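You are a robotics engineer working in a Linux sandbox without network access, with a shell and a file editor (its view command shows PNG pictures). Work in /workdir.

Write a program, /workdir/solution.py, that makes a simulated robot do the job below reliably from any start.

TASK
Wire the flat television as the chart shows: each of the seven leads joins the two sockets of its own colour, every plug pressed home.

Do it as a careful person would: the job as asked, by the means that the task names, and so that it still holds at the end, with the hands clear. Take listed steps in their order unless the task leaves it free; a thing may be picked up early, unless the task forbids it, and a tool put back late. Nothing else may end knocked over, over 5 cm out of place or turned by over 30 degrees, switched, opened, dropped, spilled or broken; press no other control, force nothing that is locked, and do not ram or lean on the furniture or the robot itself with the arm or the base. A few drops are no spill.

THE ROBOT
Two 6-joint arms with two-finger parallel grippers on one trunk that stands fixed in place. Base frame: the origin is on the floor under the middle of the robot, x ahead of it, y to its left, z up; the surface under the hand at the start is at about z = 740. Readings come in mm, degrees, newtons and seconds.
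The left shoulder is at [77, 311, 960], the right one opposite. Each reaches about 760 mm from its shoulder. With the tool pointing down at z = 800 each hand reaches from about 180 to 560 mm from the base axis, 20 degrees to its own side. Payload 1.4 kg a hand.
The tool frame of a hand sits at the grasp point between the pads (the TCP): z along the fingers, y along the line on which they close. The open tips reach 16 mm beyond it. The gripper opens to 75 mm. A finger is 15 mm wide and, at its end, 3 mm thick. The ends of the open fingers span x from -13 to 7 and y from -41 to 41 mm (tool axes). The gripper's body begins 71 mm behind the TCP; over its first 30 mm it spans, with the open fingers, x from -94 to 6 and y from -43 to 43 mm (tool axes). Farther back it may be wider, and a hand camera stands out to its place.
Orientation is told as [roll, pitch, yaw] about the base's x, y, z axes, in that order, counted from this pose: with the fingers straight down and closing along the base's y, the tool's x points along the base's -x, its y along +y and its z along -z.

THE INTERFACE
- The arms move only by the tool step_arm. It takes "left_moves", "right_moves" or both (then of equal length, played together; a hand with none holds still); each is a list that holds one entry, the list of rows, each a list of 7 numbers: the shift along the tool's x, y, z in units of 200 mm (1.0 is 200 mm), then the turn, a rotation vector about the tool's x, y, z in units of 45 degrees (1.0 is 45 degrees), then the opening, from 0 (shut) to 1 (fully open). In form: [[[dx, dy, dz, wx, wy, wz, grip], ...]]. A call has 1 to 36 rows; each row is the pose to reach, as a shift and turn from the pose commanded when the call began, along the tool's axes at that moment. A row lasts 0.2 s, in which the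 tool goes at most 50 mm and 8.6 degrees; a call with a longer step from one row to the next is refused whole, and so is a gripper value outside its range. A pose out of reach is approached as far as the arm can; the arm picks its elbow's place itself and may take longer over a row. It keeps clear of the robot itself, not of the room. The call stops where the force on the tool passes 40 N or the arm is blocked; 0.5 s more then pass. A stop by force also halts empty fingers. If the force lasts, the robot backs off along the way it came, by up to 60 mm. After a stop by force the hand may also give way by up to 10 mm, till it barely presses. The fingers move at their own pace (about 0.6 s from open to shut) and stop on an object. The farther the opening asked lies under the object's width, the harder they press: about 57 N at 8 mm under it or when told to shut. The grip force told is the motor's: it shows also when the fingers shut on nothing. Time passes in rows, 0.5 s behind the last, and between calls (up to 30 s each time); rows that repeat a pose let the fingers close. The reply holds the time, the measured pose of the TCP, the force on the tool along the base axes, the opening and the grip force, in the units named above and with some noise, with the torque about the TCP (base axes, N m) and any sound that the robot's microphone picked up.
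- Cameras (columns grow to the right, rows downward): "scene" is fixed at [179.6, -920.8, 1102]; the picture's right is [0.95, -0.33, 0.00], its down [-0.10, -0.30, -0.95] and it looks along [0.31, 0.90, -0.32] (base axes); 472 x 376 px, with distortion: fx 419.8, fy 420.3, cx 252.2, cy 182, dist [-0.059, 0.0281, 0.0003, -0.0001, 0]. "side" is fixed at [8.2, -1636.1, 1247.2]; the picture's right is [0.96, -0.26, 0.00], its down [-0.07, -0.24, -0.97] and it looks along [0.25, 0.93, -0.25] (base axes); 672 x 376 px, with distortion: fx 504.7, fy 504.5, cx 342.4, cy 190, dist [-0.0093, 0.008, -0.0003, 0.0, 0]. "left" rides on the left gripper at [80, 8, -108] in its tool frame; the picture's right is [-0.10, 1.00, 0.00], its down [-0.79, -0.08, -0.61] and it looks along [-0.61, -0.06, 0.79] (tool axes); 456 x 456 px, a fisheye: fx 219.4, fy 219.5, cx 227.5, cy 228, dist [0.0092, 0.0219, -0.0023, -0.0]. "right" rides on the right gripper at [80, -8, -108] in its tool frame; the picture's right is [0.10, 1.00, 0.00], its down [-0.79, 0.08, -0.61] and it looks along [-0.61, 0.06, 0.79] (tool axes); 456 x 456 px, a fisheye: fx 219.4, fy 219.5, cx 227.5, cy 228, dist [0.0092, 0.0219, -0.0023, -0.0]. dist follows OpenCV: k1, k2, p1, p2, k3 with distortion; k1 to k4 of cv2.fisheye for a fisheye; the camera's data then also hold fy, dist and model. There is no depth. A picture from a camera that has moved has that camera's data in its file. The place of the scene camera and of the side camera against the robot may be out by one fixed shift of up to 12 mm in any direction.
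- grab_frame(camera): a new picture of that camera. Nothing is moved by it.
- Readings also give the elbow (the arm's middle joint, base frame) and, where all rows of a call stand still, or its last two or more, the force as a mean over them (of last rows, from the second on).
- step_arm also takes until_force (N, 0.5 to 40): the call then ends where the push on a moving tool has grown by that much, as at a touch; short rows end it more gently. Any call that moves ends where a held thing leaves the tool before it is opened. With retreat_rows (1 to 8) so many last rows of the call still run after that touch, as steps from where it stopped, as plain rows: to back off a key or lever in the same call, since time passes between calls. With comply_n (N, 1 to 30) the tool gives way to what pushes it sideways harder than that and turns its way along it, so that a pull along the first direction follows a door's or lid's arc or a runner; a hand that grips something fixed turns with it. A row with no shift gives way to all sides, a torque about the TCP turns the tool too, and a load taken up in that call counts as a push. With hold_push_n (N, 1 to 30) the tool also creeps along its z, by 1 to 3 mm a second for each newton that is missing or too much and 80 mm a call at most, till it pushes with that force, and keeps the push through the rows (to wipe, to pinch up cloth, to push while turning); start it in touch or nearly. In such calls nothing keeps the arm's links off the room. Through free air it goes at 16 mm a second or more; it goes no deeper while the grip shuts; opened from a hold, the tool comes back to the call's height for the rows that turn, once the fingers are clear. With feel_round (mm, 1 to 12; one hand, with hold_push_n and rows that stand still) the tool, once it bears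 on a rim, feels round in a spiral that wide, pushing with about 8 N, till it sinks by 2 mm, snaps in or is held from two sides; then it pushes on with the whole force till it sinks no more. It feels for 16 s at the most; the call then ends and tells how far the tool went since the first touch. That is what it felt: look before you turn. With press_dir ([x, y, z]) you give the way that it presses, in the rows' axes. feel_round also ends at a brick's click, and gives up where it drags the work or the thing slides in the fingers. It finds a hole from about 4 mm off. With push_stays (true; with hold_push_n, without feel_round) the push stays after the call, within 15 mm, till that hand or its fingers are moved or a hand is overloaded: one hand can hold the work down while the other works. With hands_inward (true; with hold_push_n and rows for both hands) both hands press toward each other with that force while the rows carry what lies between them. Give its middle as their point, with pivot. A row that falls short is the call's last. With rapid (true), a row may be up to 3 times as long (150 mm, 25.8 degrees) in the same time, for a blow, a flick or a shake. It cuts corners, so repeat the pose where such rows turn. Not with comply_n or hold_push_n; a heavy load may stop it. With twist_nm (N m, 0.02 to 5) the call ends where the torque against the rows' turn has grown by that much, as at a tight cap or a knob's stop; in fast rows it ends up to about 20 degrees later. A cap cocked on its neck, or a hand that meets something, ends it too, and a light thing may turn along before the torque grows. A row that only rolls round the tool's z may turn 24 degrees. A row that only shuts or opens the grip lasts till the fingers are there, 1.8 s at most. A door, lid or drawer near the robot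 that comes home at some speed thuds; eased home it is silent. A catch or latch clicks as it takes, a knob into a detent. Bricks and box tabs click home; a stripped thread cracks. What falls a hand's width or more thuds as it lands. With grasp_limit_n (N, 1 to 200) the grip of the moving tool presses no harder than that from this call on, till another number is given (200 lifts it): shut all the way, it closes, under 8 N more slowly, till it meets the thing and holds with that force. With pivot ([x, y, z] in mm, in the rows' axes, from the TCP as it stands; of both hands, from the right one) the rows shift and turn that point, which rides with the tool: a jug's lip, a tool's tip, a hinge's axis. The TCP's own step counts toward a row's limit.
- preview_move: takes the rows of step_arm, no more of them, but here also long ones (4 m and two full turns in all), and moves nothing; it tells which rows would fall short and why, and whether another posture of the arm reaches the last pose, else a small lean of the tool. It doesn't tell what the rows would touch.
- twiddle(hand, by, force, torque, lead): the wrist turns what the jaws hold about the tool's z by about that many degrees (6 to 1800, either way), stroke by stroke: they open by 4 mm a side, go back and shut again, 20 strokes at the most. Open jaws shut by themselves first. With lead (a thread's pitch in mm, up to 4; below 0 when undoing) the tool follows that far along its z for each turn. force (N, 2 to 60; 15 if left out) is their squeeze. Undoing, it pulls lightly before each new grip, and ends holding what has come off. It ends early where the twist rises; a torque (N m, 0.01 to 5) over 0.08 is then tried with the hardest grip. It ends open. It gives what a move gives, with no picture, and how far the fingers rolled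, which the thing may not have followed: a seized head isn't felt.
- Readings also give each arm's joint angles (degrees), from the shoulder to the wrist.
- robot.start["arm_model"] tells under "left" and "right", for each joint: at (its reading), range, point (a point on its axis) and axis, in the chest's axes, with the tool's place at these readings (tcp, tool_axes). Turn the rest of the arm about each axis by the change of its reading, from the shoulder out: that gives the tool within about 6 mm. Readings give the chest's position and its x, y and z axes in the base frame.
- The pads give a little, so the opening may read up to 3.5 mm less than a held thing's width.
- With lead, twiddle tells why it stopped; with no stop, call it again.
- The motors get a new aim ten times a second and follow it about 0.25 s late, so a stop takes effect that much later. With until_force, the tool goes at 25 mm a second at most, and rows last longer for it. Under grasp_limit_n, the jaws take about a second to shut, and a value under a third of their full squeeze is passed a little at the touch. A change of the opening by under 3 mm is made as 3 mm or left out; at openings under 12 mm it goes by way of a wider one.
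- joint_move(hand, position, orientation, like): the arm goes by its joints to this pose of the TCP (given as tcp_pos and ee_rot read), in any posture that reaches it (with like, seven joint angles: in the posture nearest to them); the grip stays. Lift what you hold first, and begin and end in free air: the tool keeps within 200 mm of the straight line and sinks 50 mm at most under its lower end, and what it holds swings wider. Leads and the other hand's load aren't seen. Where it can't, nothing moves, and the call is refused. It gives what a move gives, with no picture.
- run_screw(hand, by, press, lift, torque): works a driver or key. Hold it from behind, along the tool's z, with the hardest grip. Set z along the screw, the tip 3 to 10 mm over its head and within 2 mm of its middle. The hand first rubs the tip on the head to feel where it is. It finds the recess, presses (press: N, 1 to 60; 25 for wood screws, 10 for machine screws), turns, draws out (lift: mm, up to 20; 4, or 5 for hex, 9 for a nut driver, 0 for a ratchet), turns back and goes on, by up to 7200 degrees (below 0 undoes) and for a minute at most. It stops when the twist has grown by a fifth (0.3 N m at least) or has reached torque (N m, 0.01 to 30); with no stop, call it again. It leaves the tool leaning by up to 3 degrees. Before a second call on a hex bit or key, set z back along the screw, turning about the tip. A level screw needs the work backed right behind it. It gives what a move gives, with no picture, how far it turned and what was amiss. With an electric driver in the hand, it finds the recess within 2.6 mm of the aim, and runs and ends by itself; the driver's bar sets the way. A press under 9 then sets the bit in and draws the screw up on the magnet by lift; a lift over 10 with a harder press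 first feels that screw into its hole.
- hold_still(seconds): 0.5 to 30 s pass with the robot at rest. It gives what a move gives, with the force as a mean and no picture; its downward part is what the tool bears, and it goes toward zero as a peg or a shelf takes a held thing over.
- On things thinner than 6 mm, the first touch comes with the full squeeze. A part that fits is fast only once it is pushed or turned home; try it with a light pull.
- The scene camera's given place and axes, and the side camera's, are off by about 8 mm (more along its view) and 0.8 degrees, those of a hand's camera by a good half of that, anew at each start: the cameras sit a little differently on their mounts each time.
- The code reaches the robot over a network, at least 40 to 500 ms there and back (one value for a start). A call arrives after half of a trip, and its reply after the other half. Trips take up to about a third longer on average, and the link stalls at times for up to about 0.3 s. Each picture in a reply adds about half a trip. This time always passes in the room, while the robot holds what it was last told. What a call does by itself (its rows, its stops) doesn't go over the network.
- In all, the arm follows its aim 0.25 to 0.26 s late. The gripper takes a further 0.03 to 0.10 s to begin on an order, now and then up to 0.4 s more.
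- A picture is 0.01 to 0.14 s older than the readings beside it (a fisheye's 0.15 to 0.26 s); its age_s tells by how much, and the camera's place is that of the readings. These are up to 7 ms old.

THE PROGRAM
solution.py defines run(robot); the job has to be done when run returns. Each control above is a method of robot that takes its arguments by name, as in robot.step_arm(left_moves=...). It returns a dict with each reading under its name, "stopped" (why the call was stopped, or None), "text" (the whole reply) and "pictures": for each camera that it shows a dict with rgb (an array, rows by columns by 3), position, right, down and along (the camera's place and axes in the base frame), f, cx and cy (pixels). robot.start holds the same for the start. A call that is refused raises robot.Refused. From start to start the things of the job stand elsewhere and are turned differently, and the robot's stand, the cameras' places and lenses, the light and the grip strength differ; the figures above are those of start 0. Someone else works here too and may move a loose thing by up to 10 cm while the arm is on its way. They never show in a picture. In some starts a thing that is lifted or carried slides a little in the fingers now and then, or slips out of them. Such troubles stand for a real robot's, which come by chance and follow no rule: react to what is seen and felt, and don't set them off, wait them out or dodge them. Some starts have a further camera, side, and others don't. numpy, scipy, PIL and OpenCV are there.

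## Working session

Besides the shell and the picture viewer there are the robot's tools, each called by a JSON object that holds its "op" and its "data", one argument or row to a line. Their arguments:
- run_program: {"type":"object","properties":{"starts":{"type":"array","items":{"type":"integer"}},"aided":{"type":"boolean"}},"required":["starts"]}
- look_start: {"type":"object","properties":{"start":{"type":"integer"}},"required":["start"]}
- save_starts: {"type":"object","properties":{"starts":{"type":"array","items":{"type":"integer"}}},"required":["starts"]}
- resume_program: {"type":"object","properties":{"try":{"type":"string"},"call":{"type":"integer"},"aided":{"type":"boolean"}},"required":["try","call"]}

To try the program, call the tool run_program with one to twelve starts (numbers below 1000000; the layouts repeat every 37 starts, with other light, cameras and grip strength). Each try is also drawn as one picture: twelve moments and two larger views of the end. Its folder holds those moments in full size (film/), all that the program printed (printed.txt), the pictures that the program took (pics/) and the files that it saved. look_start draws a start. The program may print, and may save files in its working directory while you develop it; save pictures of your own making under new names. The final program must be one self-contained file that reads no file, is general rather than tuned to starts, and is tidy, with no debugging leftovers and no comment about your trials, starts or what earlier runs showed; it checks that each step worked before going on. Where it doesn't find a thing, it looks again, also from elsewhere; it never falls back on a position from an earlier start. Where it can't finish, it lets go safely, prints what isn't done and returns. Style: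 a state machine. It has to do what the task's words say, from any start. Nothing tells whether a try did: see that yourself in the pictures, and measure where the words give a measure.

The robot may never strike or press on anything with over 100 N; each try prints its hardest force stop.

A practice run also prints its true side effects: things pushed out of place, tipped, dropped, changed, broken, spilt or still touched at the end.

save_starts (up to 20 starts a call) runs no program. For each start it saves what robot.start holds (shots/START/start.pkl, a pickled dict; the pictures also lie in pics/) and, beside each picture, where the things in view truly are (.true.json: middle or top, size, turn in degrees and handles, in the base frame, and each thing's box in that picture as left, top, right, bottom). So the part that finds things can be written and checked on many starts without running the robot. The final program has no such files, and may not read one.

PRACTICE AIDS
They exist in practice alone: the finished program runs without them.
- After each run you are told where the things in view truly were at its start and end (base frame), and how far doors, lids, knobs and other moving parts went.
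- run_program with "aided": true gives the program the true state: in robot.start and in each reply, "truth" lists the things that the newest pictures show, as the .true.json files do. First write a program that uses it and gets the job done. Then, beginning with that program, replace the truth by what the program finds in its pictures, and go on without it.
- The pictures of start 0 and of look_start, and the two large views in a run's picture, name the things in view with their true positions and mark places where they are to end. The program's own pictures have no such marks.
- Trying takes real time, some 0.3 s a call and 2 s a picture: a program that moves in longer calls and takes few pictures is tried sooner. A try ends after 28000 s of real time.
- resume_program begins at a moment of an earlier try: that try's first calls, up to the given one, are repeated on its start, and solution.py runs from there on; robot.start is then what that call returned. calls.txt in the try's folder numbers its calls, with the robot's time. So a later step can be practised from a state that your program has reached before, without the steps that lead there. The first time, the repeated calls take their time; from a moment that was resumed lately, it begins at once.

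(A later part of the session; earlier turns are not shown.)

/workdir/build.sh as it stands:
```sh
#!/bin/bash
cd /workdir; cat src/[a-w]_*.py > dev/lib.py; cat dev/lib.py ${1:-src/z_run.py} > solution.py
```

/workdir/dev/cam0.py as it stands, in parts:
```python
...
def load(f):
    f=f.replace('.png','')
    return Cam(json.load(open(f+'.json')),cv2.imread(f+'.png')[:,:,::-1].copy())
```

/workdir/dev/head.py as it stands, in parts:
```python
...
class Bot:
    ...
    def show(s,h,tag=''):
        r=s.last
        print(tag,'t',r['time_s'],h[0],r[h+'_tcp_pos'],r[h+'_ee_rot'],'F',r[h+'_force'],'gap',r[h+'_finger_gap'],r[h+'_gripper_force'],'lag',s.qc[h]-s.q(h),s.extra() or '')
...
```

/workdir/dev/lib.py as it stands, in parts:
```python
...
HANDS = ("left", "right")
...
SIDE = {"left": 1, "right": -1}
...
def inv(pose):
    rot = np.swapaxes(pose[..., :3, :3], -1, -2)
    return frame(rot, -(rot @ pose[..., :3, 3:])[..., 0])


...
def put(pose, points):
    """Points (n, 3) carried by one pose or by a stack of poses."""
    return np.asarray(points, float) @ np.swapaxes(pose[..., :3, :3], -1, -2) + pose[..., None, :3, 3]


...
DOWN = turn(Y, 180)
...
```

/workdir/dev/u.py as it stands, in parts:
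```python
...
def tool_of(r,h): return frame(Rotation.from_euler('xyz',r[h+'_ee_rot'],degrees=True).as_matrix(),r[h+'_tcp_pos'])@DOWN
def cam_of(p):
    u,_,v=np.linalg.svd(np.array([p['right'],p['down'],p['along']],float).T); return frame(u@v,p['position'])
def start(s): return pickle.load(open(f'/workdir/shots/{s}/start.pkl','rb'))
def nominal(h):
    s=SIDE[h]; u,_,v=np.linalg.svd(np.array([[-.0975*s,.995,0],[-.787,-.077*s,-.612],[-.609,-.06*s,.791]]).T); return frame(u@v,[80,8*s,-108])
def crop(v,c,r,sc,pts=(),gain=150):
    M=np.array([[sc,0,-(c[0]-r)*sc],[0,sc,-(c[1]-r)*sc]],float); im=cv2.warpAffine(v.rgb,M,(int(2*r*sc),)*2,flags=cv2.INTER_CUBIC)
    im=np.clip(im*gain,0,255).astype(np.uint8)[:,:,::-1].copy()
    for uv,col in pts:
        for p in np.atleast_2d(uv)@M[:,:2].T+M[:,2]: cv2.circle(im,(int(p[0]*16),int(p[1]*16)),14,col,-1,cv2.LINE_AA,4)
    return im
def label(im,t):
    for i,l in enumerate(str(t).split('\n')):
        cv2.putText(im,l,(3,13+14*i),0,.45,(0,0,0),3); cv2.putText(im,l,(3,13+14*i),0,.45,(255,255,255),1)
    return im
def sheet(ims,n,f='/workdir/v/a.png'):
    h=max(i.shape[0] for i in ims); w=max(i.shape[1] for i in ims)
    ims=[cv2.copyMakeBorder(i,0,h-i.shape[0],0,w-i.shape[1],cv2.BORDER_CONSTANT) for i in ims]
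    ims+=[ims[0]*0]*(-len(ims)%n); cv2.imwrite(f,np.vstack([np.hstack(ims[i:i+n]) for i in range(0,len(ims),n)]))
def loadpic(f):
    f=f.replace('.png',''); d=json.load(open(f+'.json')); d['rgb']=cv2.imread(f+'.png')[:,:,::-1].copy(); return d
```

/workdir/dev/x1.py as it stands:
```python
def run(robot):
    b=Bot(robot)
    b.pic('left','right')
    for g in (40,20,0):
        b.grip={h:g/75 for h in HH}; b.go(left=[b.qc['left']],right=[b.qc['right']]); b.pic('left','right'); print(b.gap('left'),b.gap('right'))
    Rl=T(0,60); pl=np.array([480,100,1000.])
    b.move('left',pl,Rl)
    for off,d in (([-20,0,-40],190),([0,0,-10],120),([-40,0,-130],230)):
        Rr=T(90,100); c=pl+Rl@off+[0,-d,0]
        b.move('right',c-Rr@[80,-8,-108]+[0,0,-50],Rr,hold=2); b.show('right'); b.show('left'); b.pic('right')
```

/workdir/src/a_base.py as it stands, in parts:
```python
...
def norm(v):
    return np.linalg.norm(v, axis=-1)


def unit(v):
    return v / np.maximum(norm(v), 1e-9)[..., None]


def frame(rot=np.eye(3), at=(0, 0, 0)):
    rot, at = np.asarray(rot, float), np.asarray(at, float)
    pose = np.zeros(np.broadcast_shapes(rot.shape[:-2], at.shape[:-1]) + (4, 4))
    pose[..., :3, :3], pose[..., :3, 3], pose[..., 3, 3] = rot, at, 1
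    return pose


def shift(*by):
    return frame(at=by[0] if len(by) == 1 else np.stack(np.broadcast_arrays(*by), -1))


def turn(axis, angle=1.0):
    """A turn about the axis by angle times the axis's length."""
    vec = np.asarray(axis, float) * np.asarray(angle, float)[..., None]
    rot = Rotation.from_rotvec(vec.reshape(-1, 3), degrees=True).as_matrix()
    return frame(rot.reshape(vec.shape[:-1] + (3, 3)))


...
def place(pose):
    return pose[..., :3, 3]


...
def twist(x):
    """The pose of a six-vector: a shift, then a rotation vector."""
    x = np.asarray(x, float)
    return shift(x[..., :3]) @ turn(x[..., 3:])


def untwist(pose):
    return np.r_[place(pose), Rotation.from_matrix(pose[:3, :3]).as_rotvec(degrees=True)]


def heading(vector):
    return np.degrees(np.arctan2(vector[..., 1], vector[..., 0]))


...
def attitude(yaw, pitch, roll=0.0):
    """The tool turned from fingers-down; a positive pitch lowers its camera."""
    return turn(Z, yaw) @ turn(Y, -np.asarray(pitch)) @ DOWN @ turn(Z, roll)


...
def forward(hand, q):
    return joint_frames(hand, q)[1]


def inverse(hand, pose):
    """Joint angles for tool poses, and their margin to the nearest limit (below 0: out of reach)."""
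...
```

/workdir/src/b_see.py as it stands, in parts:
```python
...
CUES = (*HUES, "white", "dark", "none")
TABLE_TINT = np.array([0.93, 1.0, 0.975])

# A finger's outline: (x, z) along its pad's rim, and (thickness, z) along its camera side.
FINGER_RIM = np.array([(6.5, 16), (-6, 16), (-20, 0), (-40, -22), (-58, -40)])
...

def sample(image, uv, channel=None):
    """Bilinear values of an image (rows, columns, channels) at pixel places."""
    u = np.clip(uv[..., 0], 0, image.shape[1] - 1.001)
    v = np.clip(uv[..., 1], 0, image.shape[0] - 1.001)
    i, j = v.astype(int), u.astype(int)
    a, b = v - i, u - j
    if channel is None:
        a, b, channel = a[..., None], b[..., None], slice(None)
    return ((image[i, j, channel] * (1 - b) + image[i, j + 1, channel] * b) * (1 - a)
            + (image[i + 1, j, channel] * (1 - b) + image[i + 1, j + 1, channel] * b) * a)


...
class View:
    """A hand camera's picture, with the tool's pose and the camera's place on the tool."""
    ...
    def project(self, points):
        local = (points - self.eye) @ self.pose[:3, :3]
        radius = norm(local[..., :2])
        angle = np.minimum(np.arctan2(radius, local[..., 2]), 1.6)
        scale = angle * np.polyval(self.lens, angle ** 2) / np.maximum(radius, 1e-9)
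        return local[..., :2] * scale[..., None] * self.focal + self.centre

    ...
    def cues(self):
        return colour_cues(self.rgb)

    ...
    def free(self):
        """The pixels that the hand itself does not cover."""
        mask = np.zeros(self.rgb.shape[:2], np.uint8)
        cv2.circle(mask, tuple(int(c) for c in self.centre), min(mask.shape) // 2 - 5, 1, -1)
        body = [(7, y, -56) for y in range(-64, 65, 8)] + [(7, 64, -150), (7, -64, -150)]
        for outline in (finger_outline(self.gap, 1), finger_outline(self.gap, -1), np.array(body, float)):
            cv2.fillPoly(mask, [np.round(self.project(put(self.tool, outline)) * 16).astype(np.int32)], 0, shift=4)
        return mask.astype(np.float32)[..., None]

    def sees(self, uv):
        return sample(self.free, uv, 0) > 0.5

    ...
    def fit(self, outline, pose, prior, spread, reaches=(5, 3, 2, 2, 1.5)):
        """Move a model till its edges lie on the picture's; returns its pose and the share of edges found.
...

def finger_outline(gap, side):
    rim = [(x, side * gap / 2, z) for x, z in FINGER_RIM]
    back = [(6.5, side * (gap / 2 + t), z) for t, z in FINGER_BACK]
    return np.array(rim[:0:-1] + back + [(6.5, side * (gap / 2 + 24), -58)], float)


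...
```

```bash
cd /workdir; python3 - <<'E'
s=open('src/b_see.py').read()
a=s.index("# A finger's outline"); b=s.index("def sample(")
s=s[:a]+'''# The outline of a finger as its camera sees it: x, distance from the pad's face, z.
FINGER = np.array([(-40.6, 1.85, -23.7), (-20.6, 0.4, -1.7), (-6.6, 0.2, 14.3), (5.9, -0.1, 14.3), (5.9, 2.7, 14.3),
                   (5.9, 5.2, 1.3), (5.9, 6.5, -7.7), (5.9, 11.3, -21.7), (5.9, 17.9, -36.7), (6, 27, -58)])
RANDOM = np.random.default_rng(0)


'''+s[b:]
s=s.replace("cv2.fillPoly(mask, [np.round(self.project(put(self.tool, outline)) * 16).astype(np.int32)], 0, shift=4)","cv2.fillPoly(mask, [np.round(self.project(put(self.tool, outline)) * 16).astype(np.int32)], 0, shift=4)")
s=s.replace("(finger_outline(self.gap, 1), finger_outline(self.gap, -1), np.array(body, float))","(*(finger_outline(self.gap, side, root=True) for side in (1, -1)), np.array(body, float))")
a=s.index("def finger_outline("); 
s=s[:a].rstrip()+'''

    def rate(self, probes, poses, edge_weight=1.0):
        """How well a model fits at each pose: its colour inside, none outside, and contrast at its edges."""
        inner, outer, cue, filling, filling_cue = probes
        uv = self.project(put(poses, np.vstack([inner, outer, filling])))
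        limit = np.array(self.rgb.shape[1::-1]) - 1
        u, v = np.moveaxis(np.clip(uv + 0.5, 0, limit).astype(int), -1, 0)
        free = self.free[v, u, 0]
        colour = self.cues[v, u, np.r_[cue, cue, filling_cue]] * free
        n = len(inner)
        both = free[:, :n] * free[:, n:2 * n] if len(filling) else 1
        score = ((colour[:, :n] - colour[:, n:2 * n]) * both).mean(1)
        if len(filling):
            score += 0.5 * colour[:, 2 * n:].mean(1)
        if edge_weight:
            a, b = self.rgb[v[:, :n], u[:, :n]], self.rgb[v[:, n:2 * n], u[:, n:2 * n]]
            contrast = norm(a - b) / (norm(a + b) / 2 + 0.4)
            score += edge_weight * (both * contrast / (contrast + 0.1)).mean(1)
        return score

    def search(self, probes, prior, spread, about=None, count=2500, edge_weight=1.0):
        """The best-rated pose round the prior; spread is along and about the axes of the frame 'about'."""
        about = prior if about is None else about
        x = RANDOM.normal(size=(count, 6))
        for width in (0.35, 0.22, 0.14, 0.08, 0.04, 0.0):
            poses = about @ twist(x * spread) @ inv(about) @ prior
            score = self.rate(probes, poses, edge_weight) - 0.004 * np.square(x).sum(1)
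            order = np.argsort(-score)
            elite = x[order[:max(4, int(120 * width))]]
            x = np.vstack([elite, elite[RANDOM.integers(len(elite), size=count // 3)]
                           + RANDOM.normal(size=(count // 3, 6)) * width * RANDOM.uniform(0.3, 1.2, (count // 3, 1))])
        return poses[order[0]], float(score[order[0]])


def finger_outline(gap, side, root=False):
    corners = np.vstack([FINGER, [(-60, 3, -58)]]) if root else FINGER[:-1]
    return (corners + [0, gap / 2, 0]) * [1, side, 1]


def along_line(corners, step):
    """Evenly spread points of a polyline, and its direction at each."""
    points, tangents = [], []
    for a, b in zip(corners[:-1], corners[1:]):
        count = max(1, round(norm(b - a) / step))
        points += [a + (b - a) * (i + 0.5) / count for i in range(count)]
        tangents += [unit(b - a)] * count
    return np.array(points), np.array(tangents)


def calibrate_mount(view, nominal):
    """The camera's true place on the tool, from where its own open fingers show."""
    parts = []
    for side in (1, -1):
        corners = put(inv(nominal), finger_outline(view.gap, side))
        for stretch, step in ((corners[:3], 2.5), (corners[2:6], 1.0), (corners[5:], 2.0)):
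            points, tangent = along_line(stretch, step)
            parts.append((points, tangent, side * unit(np.cross(tangent, points))))
    points, tangent, outward = (np.vstack(part) for part in zip(*parts))
    cue = np.full(len(points), CUES.index("dark"))
    spread = np.array([3, 3, 5, 0.4, 0.4, 0.4])
    pose, _ = view.search((points - 1.5 * outward, points + 1.5 * outward, cue, points[:0], cue[:0]), view.pose, spread)
    pose, found = view.fit(lambda *_: (points, tangent, outward, cue), pose, view.pose, 2 * spread, (4, 3, 2, 2, 1.5))
    return nominal @ inv(pose) @ view.pose, found


class Boxes:
    """A rigid model of boxes, each (middle, size, cue); one without height is a flat patch."""

    def __init__(self, boxes, step):
        self.middle, size = (np.array([box[i] for box in boxes], float) for i in (0, 1))
        self.half = size / 2
        self.cue = np.array([CUES.index(box[2]) for box in boxes])
        rows = []
        for index, (middle, half) in enumerate(zip(self.middle, self.half)):
            for axis in range(3):
                tangent, first, second = np.roll(np.eye(3), -axis, 0)
                count = int(np.ceil((2 * half[axis] - 2) / max(step, half[axis] / 10)))
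                for a, b in ((1, 1), (1, -1), (-1, 1), (-1, -1)):
                    normals = a * first, b * second
                    if half[2] == 0 and min(normals[0][2], normals[1][2]) < 0:
                        continue
                    for t in (np.arange(max(count, 0)) + 0.5) / max(count, 1) * 2 - 1:
                        point = middle + half * (normals[0] + normals[1]) + tangent * t * (half[axis] - 1)
                        rows.append((*point, *tangent, *normals[0], *normals[1], index))
        rows = np.array(rows)
        self.points, self.tangent, self.first, self.second = (rows[:, i:i + 3] for i in (0, 3, 6, 9))
        self.owner = rows[:, 12].astype(int)

    def hidden(self, points, eye):
        """Whether a box lies between each point and the eye, both in the model's frame."""
        way = unit(eye - points)
        way = np.where(np.abs(way) < 1e-6, 1e-6, way)[:, None]
        a, b = ((self.middle + s * (self.half - 0.1) - points[:, None]) / way for s in (-1, 1))
        near, far = np.minimum(a, b).max(-1), np.maximum(a, b).min(-1)
        return ((far > np.maximum(near, 0.5)) & (self.half[:, 2] > 0)).any(1)

    def outline(self, view, pose, masked=True):
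        """The edge points that the view shows, with tangents, outward directions and cues."""
        eye = put(inv(pose), [view.eye])[0]
        way = unit(eye - self.points)
        a, b = ((way * normal).sum(1) for normal in (self.first, self.second))
        flat = self.half[self.owner, 2] == 0
        rim = flat | (a * b < 0)
        outward = self.first + self.second
        outward[flat, 2] = 0
        across = unit(np.cross(self.tangent, way))
        outward = across * np.sign((across * outward).sum(1) + 1e-9)[:, None]
        keep = (flat | (np.maximum(a, b) > 0)) & (rim | (np.minimum(a, b) > 0.2))
        keep &= np.abs((way * self.tangent).sum(1)) < 0.97
        keep[keep] = ~self.hidden(self.points[keep], eye)
        if masked:
            keep &= view.sees(view.project(put(pose, self.points - outward)))
        cue = np.where(rim, self.cue[self.owner], CUES.index("none"))
        return self.points[keep], self.tangent[keep], outward[keep], cue[keep]

    def probes(self, view, pose, depth, most=160, masked=False):
        """Points just inside and outside the outline, and on the boxes' faces, for View.rate."""
        points, _, outward, cue = self.outline(view, pose, masked)
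        every = max(1, len(points) // most)
        points, outward, cue = points[::every], outward[::every], cue[::every]
        coloured = cue < CUES.index("dark")
        owner = np.argmin(np.abs(np.abs(points[:, None] - self.middle) - self.half).sum(-1)
                          + 1e3 * (cue[:, None] != self.cue), 1)
        filling = (points + self.middle[owner])[coloured] / 2
        return points - depth * outward, points + depth * outward, cue, filling[::2], cue[coloured][::2]


# ---------------------------------------------------------------- the television and its plugs

# The television's frame lies in the plane of the sockets' tops; each slot is long along its y.
SOCKETS = {"yellow": ((-88.3, -175.9), (28.7, -153.1)), "green": ((-87.7, -20.5), (-30.6, -123.2)),
           "white": ((-87.6, 46.4), (-29.9, -46.9)), "blue": ((54.0, -93.7), (111.0, -4.8)),
           "red": ((24.2, -44.1), (24.1, 74.6)), "orange": ((69.1, 154.7), (112.7, 59.2)),
           "brown": ((-11.4, 149.7), (-88.3, 177.6))}
SOCKET_TOP = 778.6
BOARDS = [((13, -99.5, -16), (126, 151, 0), "green"), ((29, 114, -16), (134, 122, 0), "yellow"),
          ((115, -63.5, -16), (32, 147, 0), "green"), ((-87.5, -158.5, -16), (29, 69, 0), "green")]
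HOUSINGS = [((*xy, -7), (20, 20, 14), colour) for colour, pair in SOCKETS.items() for xy in pair]
SLOTS = [((*xy, 0), (7, 14, 0), "dark") for pair in SOCKETS.values() for xy in pair]
TV_COARSE, TV_FINE = Boxes(BOARDS, 8), Boxes(HOUSINGS, 4)
TV_WHOLE = Boxes(BOARDS + HOUSINGS, 6)
TV_SHARP = Boxes(HOUSINGS + SLOTS, 3)


def tv_guess(x, y, yaw):
    return shift(x, y, SOCKET_TOP) @ turn(Z, yaw)


def find_tv(view):
    """The television's pose from a view high above it, and the share of its edges found."""
    guess = tv_guess(420, 50, 0)
    pose, _ = view.search(TV_COARSE.probes(view, guess, 12), guess, np.array([70, 90, 6, 2, 2, 14]), edge_weight=0)
    return track_tv(view, pose, 6, 2.0)


def track_tv(view, prior, slack, tilt):
    """The television's pose near a prior that may be off by a shift and by a turn about the camera."""
    spread = np.array([slack] * 3 + [tilt] * 3)
    pose, _ = view.search(TV_WHOLE.probes(view, prior, 4, 220, masked=True), prior, spread, view.pose, 1500, 0.3)
    pose, _ = view.search(TV_FINE.probes(view, pose, 2, 220, masked=True), pose, spread / 3, view.pose, 900, 0.5)
    return view.fit(TV_SHARP.outline, pose, pose, [10, 10, 10, 3, 3, 3], (3, 3, 2, 2, 1.5))


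'''
open('src/b_see.py','w').write(s)
E
./build.sh dev/x1.py; cat >> dev/u.py <<'E'
def table_colour(p,tool,h):
    v=View(p,tool,nominal(h),75,np.ones(3)); px=v.rgb[v.free[...,0]>0]; r=px[:,0]/(px[:,1]+1); b=px[:,2]/(px[:,1]+1)
    px=px[(r>.85)&(r<1.1)&(b>.83)&(b<1.08)]; px=px[px[:,1]>np.percentile(px[:,1],60)]; return np.median(px,0)/TABLE_TINT
_m={}
def startview(s,h):
    st=start(s); p=st['pictures'][h]; t=tool_of(st,h); bal=table_colour(p,t,h)
    m,f=calibrate_mount(View(p,t,nominal(h),75,bal),nominal(h)); _m[s,h]=m,bal,f
    return View(p,t,m,75,bal)
def runview(f,s,h,gap=75):
    if (s,h) not in _m: startview(s,h)
    m,bal,_=_m[s,h]; p=loadpic(f); return View(p,cam_of(p)@inv(nominal(h)),m,gap,bal)
E
cat > dev/t.py <<'E'
from u import *
import u
xs=pickle.load(open('dev/mounts.pkl','rb')); tvs=pickle.load(open('dev/tvs.pkl','rb')); ims=[]
for s in range(20):
    for i,h in enumerate(HANDS):
        t=time.time(); v=startview(s,h); m,bal,f=u._m[s,h]; t1=time.time()
        tip=np.array([[1,0,13.5]]); d=put(inv(m),tip)-put(inv(shift(xs[2*s+i,:3]+[-.6,0,-1.7])@nominal(h)@turn(xs[2*s+i,3:])),tip)
        if norm(d)>.5 or f<.8: print('mount',s,h,d,f)
        if abs(v.eye[1]-tvs[s][1])<280:
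            pose,f=find_tv(v); print(s,h,'%.2f %.1f %.1f'%(f,t1-t,time.time()-t1),untwist(pose),np.array(tvs[s][:3]))
            ims.append(label(crop(v,(228,170),180,1.05,[(v.project(put(pose,TV_SHARP.outline(v,pose)[0][::2])),(255,0,255))]),f'{s} {f:.2f}'))
sheet(ims[:15],5)
E
python3 dev/t.py
```

```text
1 left 0.69 0.3 1.0 [306.32  74.84 784.27  -0.39   1.9   -1.23] [306.  53.   2.]
1 right 0.69 0.3 1.0 [328.7   67.82 783.49  -0.03  -0.77  -0.89] [306.  53.   2.]
2 left 0.61 0.3 0.9 [395.93   7.94 780.86   0.03   0.24  -2.9 ] [414.  23.   2.]
2 right 0.64 0.3 0.9 [413.92  18.04 785.     2.05  -0.9   -0.14] [414.  23.   2.]
3 left 0.68 0.3 0.9 [375.19 112.97 779.49  -0.06   1.23  -1.65] [396. 101.  -3.]
3 right 0.65 0.3 1.0 [382.04 121.23 792.6    4.3    1.44  -5.48] [396. 101.  -3.]
4 right 0.66 0.3 1.1 [415.68   1.86 781.75   0.64  -0.78  -5.37] [417.  -1.  -8.]
6 left 0.65 0.3 0.9 [366.81  36.68 779.13   0.81   1.22  13.61] [357.  38.  10.]
6 right 0.62 0.3 0.9 [367.53  24.98 779.46   0.79   0.39   8.96] [357.  38.  10.]
7 left 0.63 0.3 1.0 [410.62  93.63 785.22  -1.12  -1.73   0.3 ] [402. 128.   4.]
8 right 0.70 0.3 1.3 [502.68  89.14 779.47   0.4    0.22   0.59] [489.  50.   1.]
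10 left 0.71 0.3 0.9 [436.7   31.36 774.63   0.19   2.15  -6.93] [444.  26.  -6.]
10 right 0.70 0.3 1.2 [449.41  24.21 778.4    0.08  -0.23  -6.22] [444.  26.  -6.]
12 left 0.62 0.3 1.3 [463.08  66.41 789.82  -0.04  -3.03   5.6 ] [468.  89.   7.]
13 left 0.64 0.3 0.8 [462.7  122.39 781.76   1.49  -2.75   1.67] [426. 137.   1.]
13 right 0.71 0.3 1.3 [454.59 103.72 778.6   -0.18   0.94  -0.29] [426. 137.   1.]
14 left 0.67 0.3 0.9 [368.24  88.12 777.03   0.83   0.94   1.22] [399.  98.   2.]
14 right 0.64 0.3 0.9 [371.17  81.62 777.05  -0.34  -0.31   5.62] [399.  98.   2.]
15 right 0.71 0.3 1.1 [475.21  79.37 799.38   2.45  -4.2    5.17] [474.  26.   2.]
16 right 0.71 0.2 0.8 [385.56 125.81 775.03   0.28   2.6    8.98] [399.  89.  10.]
17 right 0.63 0.3 0.9 [453.89  17.13 787.83  -0.16  -4.83   0.85] [438. -13.  -2.]
18 right 0.72 0.3 0.9 [346.23 130.41 785.19   2.     1.74   0.88] [345. 155.   2.]
19 left 0.61 0.3 0.9 [385.1   29.49 783.25  -2.34   1.76  -1.1 ] [402.  26.  -3.]
19 right 0.70 0.3 0.9 [393.47  24.18 775.63  -2.1   -0.48  -1.98] [402.  26.  -3.]
```

View /workdir/v/a.png

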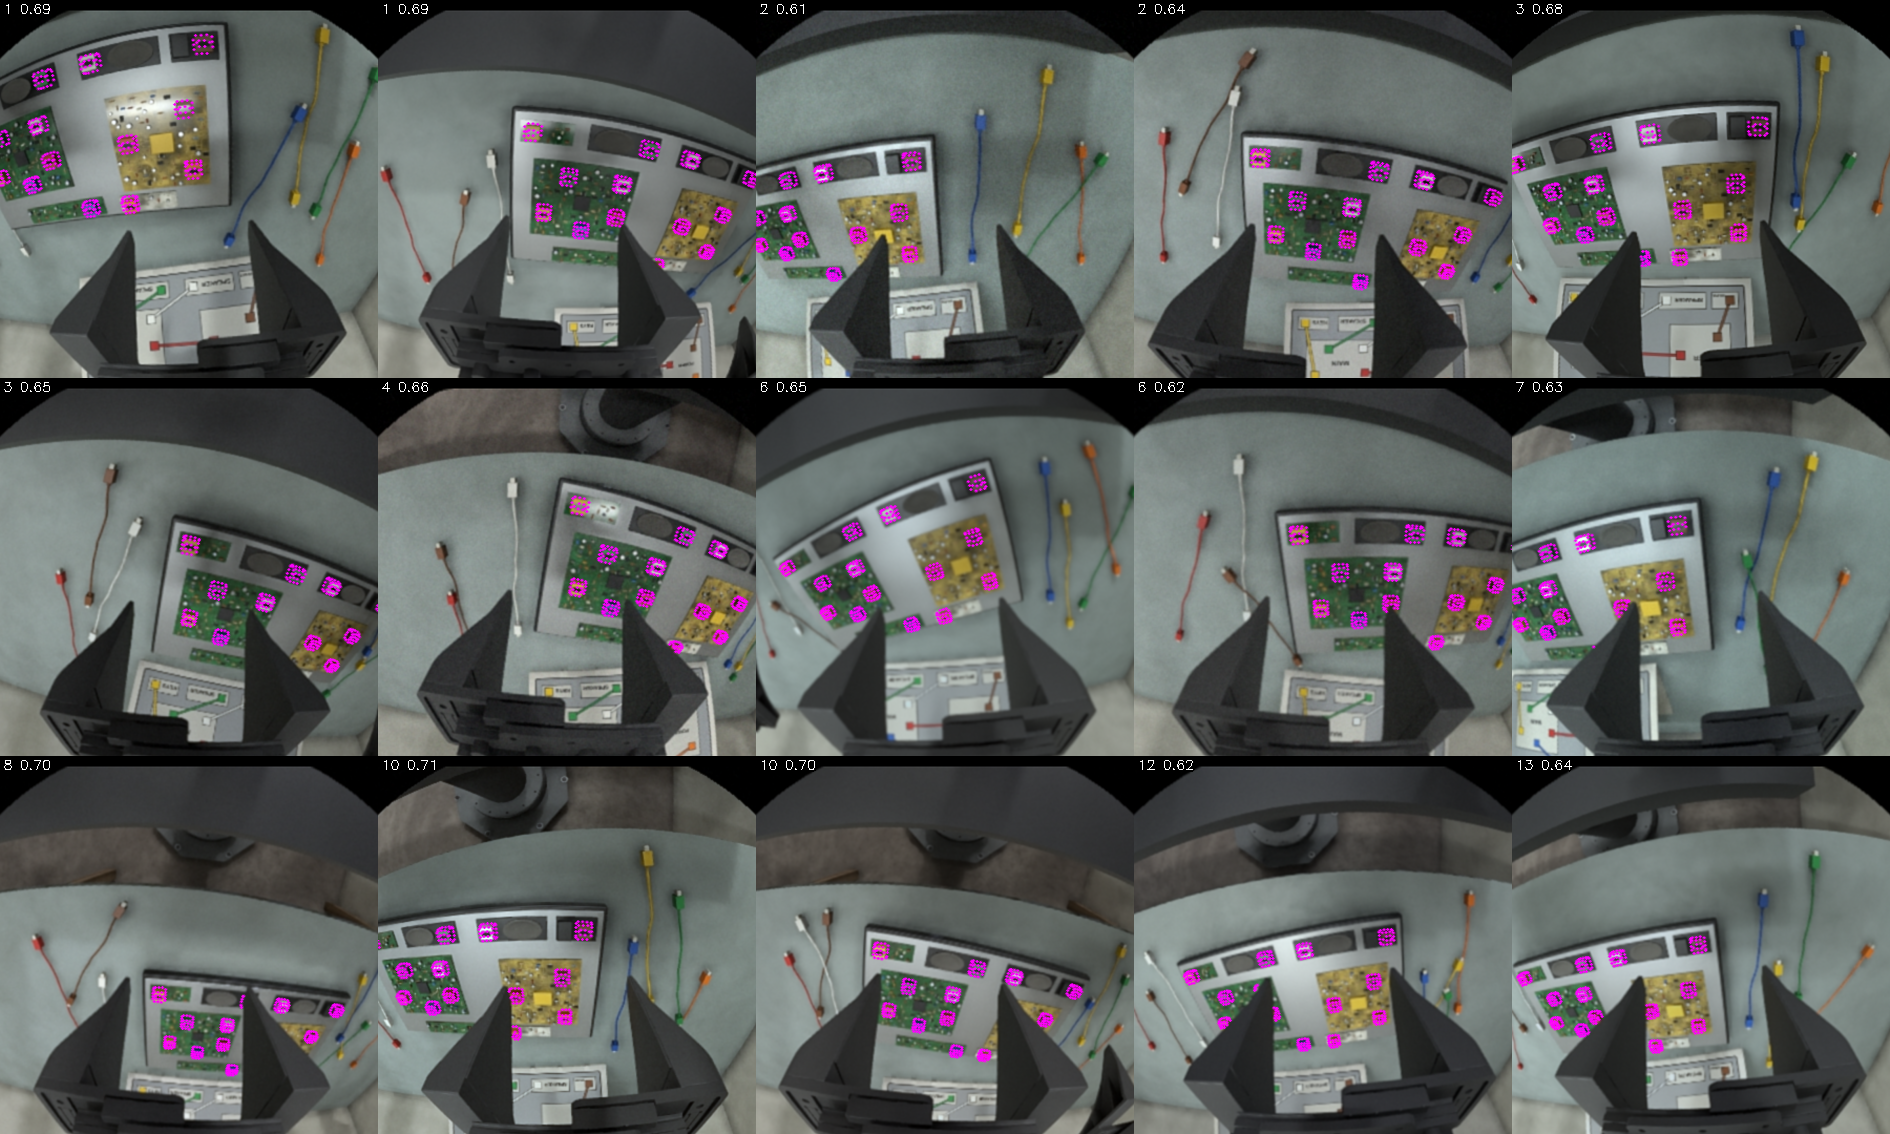

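```bash
cd /workdir; sed -n '/^def run/,$p' runs/011_start2/solution.py; cut -c1-170 runs/011_start2/printed.txt | head -30; sed -n '/^def run/,$p' runs/015_start2/solution.py
```

```text
def run(robot):
    b=Bot(robot); h='right'
    np.set_printoptions(precision=2,suppress=True,linewidth=200)
    R=Rz(90)@Ry(-45)@R0; p=np.array([437,-40,900.])
    b.move(h,[350,-300,950],Rz(45)@Ry(-20)@R0,tag=None); b.move(h,p,R,tag=None)
    rng=np.random.default_rng(0)
    def go(Q):
        b.play(h,[fk(h,q) for q in Q],tag=None,learn=False); return b.q(h)
    s=np.array([1,1,1,-1,1,1.]); A=np.array([1.5,3.5,3,3.5,3,2.5])
    for name in ('fast','slow','dither'):
        c=s*np.array([.3,.5,.5,.5,.5,.4])*(name!='dither')
        for i in range(9):
            pd=p+(rng.uniform(-3,3,3) if i>3 else 0); qd=ik(h,pd,R); qc=qd+c
            if name=='fast': Q=[qc-s*A]*2+[qc]*3
            elif name=='slow': Q=[qc-s*A]*2+[qc-s*A*k for k in (.5,.3,.15)]+[qc]*3
            else: Q=[qc+s*A*.6*(-1)**k*a for k,a in enumerate(np.linspace(1,.2,9))]+[qc]*2
            q=go(Q); e=q-qd; P=b.pose(h)[0]
            if i==3: robot.hold_still(seconds=2); q2=go([qc]); print('   creep',q2-q)
            print(name,i,'lag',qc-q,'e',e,'mm',P-pd)
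            c=c-e*(1 if i==0 else .5)
fast 0 lag [ 0.42  1.23  0.67 -0.99  1.03  0.66] e [-0.12 -0.73 -0.17  0.49 -0.53 -0.26] mm [-0.4  0.5  6.8]
fast 1 lag [ 0.03  1.46  0.74 -0.98  0.57  0.02] e [ 0.38 -0.23 -0.07 -0.01  0.47  0.64] mm [-1.1  2.   1.4]
fast 2 lag [ 0.04  1.58  0.37 -0.58  0.73  0.3 ] e [ 0.18 -0.23  0.33 -0.41  0.07  0.04] mm [-0.8  0.6  0.3]
   creep [ 0.   0.   0.  -0.1  0.   0. ]
fast 3 lag [ 0.05  1.3   0.3  -0.57  0.7   0.38] e [ 0.08  0.17  0.23 -0.21  0.07 -0.06] mm [-0.6  0.3 -2.3]
fast 4 lag [ 0.08  1.27  0.73 -1.    0.68  0.35] e [ 0.01  0.11 -0.31  0.32  0.05  0.01] mm [0.38 0.28 0.55]
fast 5 lag [ 0.2   1.14  1.13 -1.41  0.8   0.6 ] e [-0.12  0.19 -0.55  0.57 -0.09 -0.25] mm [ 0.7  -0.38  1.02]
fast 6 lag [ 0.2   1.17  0.56 -0.86  0.74  0.5 ] e [-0.05  0.06  0.29 -0.26  0.01 -0.02] mm [-0.04 -0.98 -1.46]
fast 7 lag [ 0.37  0.58  1.19 -1.01  0.92  0.65] e [-0.2   0.62 -0.48  0.02 -0.17 -0.16] mm [ 2.19 -0.4  -2.12]
fast 8 lag [ 0.21  1.18  0.4  -0.47  0.78  0.36] e [ 0.06 -0.29  0.54 -0.53  0.05  0.21] mm [-0.44 -0.1  -0.18]
slow 0 lag [ 0.52  0.93  0.67 -0.69  1.03  0.66] e [-0.22 -0.43 -0.17  0.19 -0.53 -0.26] mm [0.8 0.3 5.1]
slow 1 lag [ 0.43  0.76  1.34 -1.48  0.87  0.72] e [ 0.08  0.17 -0.67  0.79  0.17 -0.06] mm [0.3 0.4 1.1]
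slow 2 lag [ 0.39  1.08  0.67 -0.78  0.88  0.75] e [ 0.08 -0.23  0.33 -0.31  0.07 -0.06] mm [-0.6  0.5  0.6]
   creep [ 0.   0.   0.1 -0.1  0.2  0.1]
slow 3 lag [ 0.35  1.    0.9  -0.92  0.95  0.58] e [ 0.08 -0.03 -0.07 -0.01 -0.03  0.14] mm [-0.2  0.3  0.4]
slow 4 lag [ 0.39  1.15  0.41 -0.63  1.02  0.48] e [-0.   -0.17  0.46 -0.3  -0.08  0.18] mm [-1.15 -0.78 -1.55]
slow 5 lag [ 0.41  1.12  0.81 -0.89  0.81  0.64] e [-0.03 -0.05 -0.17  0.12  0.16 -0.07] mm [ 1.   -0.14  1.43]
slow 6 lag [ 0.28  0.88  1.28 -1.37  0.83  0.67] e [ 0.13  0.21 -0.55  0.53  0.07 -0.07] mm [-0.25  0.98  0.22]
slow 7 lag [ 0.43  1.12  0.7  -0.83  0.85  0.55] e [-0.09 -0.13  0.3  -0.28  0.02  0.09] mm [-0.39 -0.7  -0.48]
slow 8 lag [ 0.27  1.18  0.99 -0.9   0.58  0.22] e [ 0.11 -0.13 -0.14 -0.06  0.28  0.37] mm [0.61 0.29 1.2 ]
dither 0 lag [-0.08 -0.37 -0.53  0.31 -0.27 -0.14] e [ 0.08  0.37  0.53 -0.31  0.27  0.14] mm [-1.5 -1.  -5.7]
dither 1 lag [-0.07 -0.74 -0.46  0.42 -0.53 -0.18] e [-0.02  0.37 -0.07 -0.11  0.27  0.04] mm [ 1.  -0.7 -2.4]
dither 2 lag [-0.06 -0.92 -0.33  0.47 -0.67 -0.2 ] e [-0.02  0.37 -0.17 -0.11  0.27  0.04] mm [ 1.1 -0.6 -2. ]
   creep [0. 0. 0. 0. 0. 0.]
dither 3 lag [ 0.05 -1.    0.25 -0.17 -0.7  -0.02] e [-0.12  0.27 -0.67  0.59  0.17 -0.16] mm [ 2.  -1.   0.3]
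dither 4 lag [-0.05 -0.81  0.09 -0.19 -0.74 -0.12] e [ 0.03 -0.06 -0.17  0.31  0.12  0.02] mm [-0.23  0.17  1.09]
dither 5 lag [-0.07 -0.55 -0.3   0.14 -0.77 -0.12] e [ 0.04 -0.29  0.3  -0.17  0.09  0.01] mm [-0.43 -0.35  0.44]
dither 6 lag [ 0.16 -0.79 -0.73  0.51 -0.57  0.01] e [-0.21  0.1   0.58 -0.46 -0.15 -0.12] mm [-0.22 -1.34 -2.7 ]
dither 7 lag [-0.03 -0.88 -0.19  0.21 -0.57 -0.17] e [ 0.08  0.14 -0.24  0.07 -0.07  0.12] mm [-0.25  1.17  0.17]
dither 8 lag [-0.12 -0.79 -0.35  0.19 -0.64 -0.04] e [ 0.14 -0.02  0.03  0.06  0.03 -0.07] mm [-0.87  0.67  0.45]
def run(robot):
    b=Bot(robot); h='right'; b.grip[h]=0
    S=np.array([437.5,-29.8,779]); beta=55.5; ax=np.array([np.sin(np.radians(beta)),0,np.cos(np.radians(beta))])
    def tip():
        t=b.plug('red',b.pose(h)[0]); return np.array(t['centre'])+13.5*b.pose(h)[1]@ax-S
    def ty():
        t=b.plug('red',b.pose(h)[0]); return t['yaw'],t['tilt']
    def go(Q,**k):
        c=b.qc[h]; n=int(np.ceil(abs(Q[0]-c).max()/3.5)); Q=[c+(Q[0]-c)*k/n for k in range(1,n)]+list(Q)
        return b.play(h,[fk(h,q) for q in Q],tag=None,learn=False,**k)
    def dq(F):
        r=b.pose(h)[1]@(np.array([-3,0,10])+13.5*ax)/1000
        return np.degrees(fk(h,b.q(h),True).T@np.r_[F,np.cross(r,F)]/K)
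    def ramp(qc,n,hold=2):
        c=b.qc[h].copy(); n=max(n,int(np.ceil(abs(qc-c).max()/3.5))); return go([c+(qc-c)*k/n for k in range(1,n+1)]+[qc]*hold)
    s=np.array([1,1,1,-1,1,1.]); A=np.array([1.5,3.5,3,3.5,3,2.5]); c=s*np.array([.4,.5,.5,.5,.8,.5])
    def approach(p,R):
        qd=ik(h,p,R); qc=qd+c
        go([qc-s*A]*2+[qc-s*A*k for k in (.5,.3,.15)]+[qc]*3); return b.q(h)-qd
    Rn=b.pose(h)[1]
    b.move(h,b.pose(h)[0]+[0,0,15],Rn,tag=None)
    first=True
    for dx,dy,lean,yaw in [(-2,-3,11,0),(-2,-3,11,4),(-2,-3,11,-4),(-4,-5,11,0),(-1,-1,11,0),(-2,-3,11,8),(-2,-3,8,0),(-2,-3,15,0)]:
        R=Rz(yaw)@Rx(5.5-lean)@Rn
        for k in range(1+2*first):
            p,Rm=b.pose(h); off=Rm.T@(tip()+S-p)
            e=approach(S+[dx,dy,7]-R@off,R); c=c-e*(1 if first and k==0 else .5)
        first=False
        p,Rm=b.pose(h); off=Rm.T@(tip()+S-p)
        approach(S+[dx,dy,2]-R@off,R); t0=tip(); mid=c-s*np.array([.4,1.1,.8,.8,.8,.6])
        print((dx,dy,lean,yaw),'at',t0,ty())
        R1=Rz(yaw)@Rx(5)@Rn
        for i,(F,n) in enumerate((([0,2,-5],2),([4,3,-6],4),([1,10,-11],5),([0,6,-13],5),([0,3,-20],3),([0,2,-27],3),([0,2,-35],3))):
            q0=b.q(h); p,Rm=b.pose(h)
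            if i>=3: q0=ik(h,p+Rm@off-R1@off,R1)
            r=ramp(q0+mid+dq(F),n); print('    ',F,tip(),b.pose(h)[0]+b.pose(h)[1]@off-S,r[h+'_force'],ty(),'SNAP' if 'snap' in r['text'] else '','STOP' if r['stopped'] else '')
            if 'snap' in r['text'] or r['stopped'] or abs(tip()[:2]).max()>8: break
        r=ramp(b.q(h)+mid,3)
        for f in (5,15,20,25,30,35):
            if tip()[2]>-2 or abs(tip()[:2]).max()>8: break
            r=ramp(b.q(h)+mid+dq([0,0,f]),3)
        if f>5: print('    out',f,tip(),ty(),[l for l in r['text'].split('\n') if 'heard' in l])
        b.move(h,b.pose(h)[0]-tip()+[0,0,25],Rn,tag=None)
```

```bash
cd /workdir; cat > src/d_move.py <<'E'
# ---------------------------------------------------------------- moving

STIFFNESS = np.array([80.0, 80, 80, 10, 10, 10])
FRICTION = np.array([0.4, 1.1, 0.8, 0.8, 0.8, 0.6])
SAG = np.array([0, -0.5, -0.3, 0.2, 0, 0])
FULL_OPEN = 75.0


class Setback(Exception):
    """A step did not work out; the state machine looks again and decides anew."""


def read_pose(reading, hand):
    rot = Rotation.from_euler("xyz", reading[hand + "_ee_rot"], degrees=True).as_matrix()
    return frame(rot, reading[hand + "_tcp_pos"]) @ DOWN


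def picture_pose(picture):
    u, _, v = np.linalg.svd(np.array([picture["right"], picture["down"], picture["along"]], float).T)
    return frame(u @ v, picture["position"])


def table_colour(view):
    """The colour that a neutral grey as bright as the table has in this picture."""
    pixels = view.rgb[view.free[..., 0] > 0]
    red, blue = (pixels[:, i] / (pixels[:, 1] + 1) for i in (0, 2))
    pixels = pixels[(red > 0.8) & (red < 1.15) & (blue > 0.78) & (blue < 1.12)]
    return np.median(pixels[pixels[:, 1] >= np.percentile(pixels[:, 1], 60)], 0) / TABLE_TINT


class Arms:
    """Both arms, commanded in joint angles, and their cameras."""

    def __init__(self, robot):
        self.robot, self.reading, self.heard = robot, robot.start, ""
        self.aim = {hand: self.joints(hand) for hand in HANDS}
        self.opening = {hand: FULL_OPEN for hand in HANDS}
        self.sag = {hand: SAG.copy() for hand in HANDS}
        self.offset = {hand: np.zeros(6) for hand in HANDS}
        self.mount = {hand: inv(read_pose(robot.start, hand)) @ picture_pose(robot.start["pictures"][hand])
                      for hand in HANDS}
        self.balance = {hand: np.ones(3) for hand in HANDS}

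    def joints(self, hand):
        q, _ = inverse(hand, read_pose(self.reading, hand))
        return q

    def tool(self, hand):
        return forward(hand, self.joints(hand) + self.offset[hand])

    def solve(self, hand, pose):
        return inverse(hand, pose)[0] - self.offset[hand]

    def gap(self, hand):
        return self.reading[hand + "_finger_gap"]

    def look(self, hand):
        reply = self.robot.grab_frame(camera=hand)
        self.picture = reply["pictures"][hand]
        return View(self.picture, self.tool(hand), self.mount[hand], self.gap(hand), self.balance[hand])

    def calibrate(self, hand):
        """Find a camera's colour cast and its place on the hand; it has to look at the table."""
        self.balance[hand] = table_colour(self.look(hand))
        view = View(self.picture, self.tool(hand), self.mount[hand], self.gap(hand), self.balance[hand])
        mount, found = calibrate_mount(view, self.mount[hand])
        if found > 0.6:
            self.mount[hand] = mount
        return found > 0.6

    def play(self, rows, **options):
        """Send rows of joint aims, equally many for each hand named; False if the robot stopped short."""
        count = len(next(iter(rows.values())))
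        for first in range(0, count, 36):
            moves = {}
            for hand, aims in rows.items():
                steps = inv(forward(hand, self.aim[hand])) @ forward(hand, np.array(aims[first:first + 36]))
                moves[hand + "_moves"] = [[[*map(float, untwist(step) / ([200] * 3 + [45] * 3)),
                                            self.opening[hand] / FULL_OPEN] for step in steps]]
            self.reading = self.robot.step_arm(**moves, **options)
            self.heard += "".join(line for line in self.reading["text"].split("\n") if "heard" in line)
            for hand, aims in rows.items():
                self.aim[hand] = self.joints(hand) if self.reading["stopped"] else aims[first:first + 36][-1]
            if self.reading["stopped"]:
                return False
        return True

    def sweep(self, stations, step=36.0, hold=1, **options):
        """Pass through joint aims, in step for the hands named, in rows that the robot accepts."""
        rows = {hand: [self.aim[hand]] for hand in stations}
        for goals in zip(*stations.values()):
            count = 1
            for hand, goal in zip(stations, goals):
                poses = forward(hand, np.linspace(rows[hand][-1], goal, 9))
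                hops = np.array([untwist(hop) for hop in inv(poses[:-1]) @ poses[1:]])
                count = max(count, np.ceil(8 * max(norm(hops[:, :3]).max() / step, norm(hops[:, 3:]).max() / 7.8)))
            for hand, goal in zip(stations, goals):
                rows[hand] += list(np.linspace(rows[hand][-1], goal, int(count) + 1)[1:])
        return self.play({hand: aims[1:] + aims[-1:] * hold for hand, aims in rows.items()}, **options)

    def grip(self, **openings):
        self.opening.update(openings)
        self.play({hand: [self.aim[hand]] for hand in openings})


E
cat > dev/x1.py <<'E'
import pickle
np.set_printoptions(precision=2,suppress=True,linewidth=200)
def run(robot):
    a=Arms(robot); D=[]
    park={h:shift(290,SIDE[h]*430,1020)@attitude(0,0) for h in HANDS}
    for h in HANDS:
        q0=np.array(a.reading[h+'_joint angles'])[[0,1,3,4,5,6]]; print(h,q0-a.joints(h))
        a.reading=robot.joint_move(hand=h,position=[290,SIDE[h]*430,1020],orientation=[0,0,0]); a.aim[h]=inverse(h,park[h])[0]
        print(a.reading['time_s'],a.aim[h]-a.joints(h),np.array(a.reading[h+'_joint angles'])[[0,1,3,4,5,6]]-a.joints(h))
    def go(h,pose,tag):
        q,m=inverse(h,pose)
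        if m<4: return
        a.sweep({h:[q+SAG]}); v=a.look(h); D.append(dict(h=h,tag=tag,pic=a.picture,q=a.joints(h),aim=a.aim[h],gap=a.gap(h),mount=a.mount[h],bal=a.balance[h])); return v
    for h in HANDS:
        s=SIDE[h]
        go(h,shift(500,s*370,930)@attitude(0,0) if 0 else shift(470,s*370,960)@attitude(0,10),'leads'); print(a.calibrate(h))
        go(h,shift(470,s*370,960)@attitude(0,10),'leads')
        v=go(h,shift(480,s*70,980)@attitude(0,20),'top'); tv,f=find_tv(v); print(h,f,untwist(tv))
        p=place(tv); yaw=heading(tv[:3,0]); tv=tv_guess(p[0],p[1],yaw)
        go(h,shift(p[0]+30,p[1]+s*20,900)@attitude(-s*45,20),'mid')
        go(h,shift(p[0]-40,p[1]+s*60,880)@attitude(0,0),'mid')
        go(h,shift(p[0],p[1]-s*60,900)@attitude(-s*90,30),'mid')
        a.opening[h]=13
        for c,i,y in ((('red',0,-90),('red',1,-90),('white',1,-90),('brown',1,-90),('brown',0,0),('orange',0,-90),('orange',1,0)) if s>0 else (('green',0,90),('green',1,90),('yellow',0,90),('yellow',1,90),('blue',0,90),('blue',1,90),('blue',1,0))):
            go(h,tv@shift(*SOCKETS[c][i],48)@attitude(y,40)@shift(-1,0,-13.5),f'{c}{i} {y}')
        a.opening[h]=75
        go(h,a.tool(h)@shift(60,0,-120),'back') or go(h,shift(0,0,100)@a.tool(h),'back')
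        go(h,shift(380,s*330,880)@attitude(0,0),'leads2')
        a.sweep({h:[inverse(h,park[h])[0]]})
    pickle.dump(D,open('D.pkl','wb'))
E
./build.sh dev/x1.py
```

```text
(no output)
```

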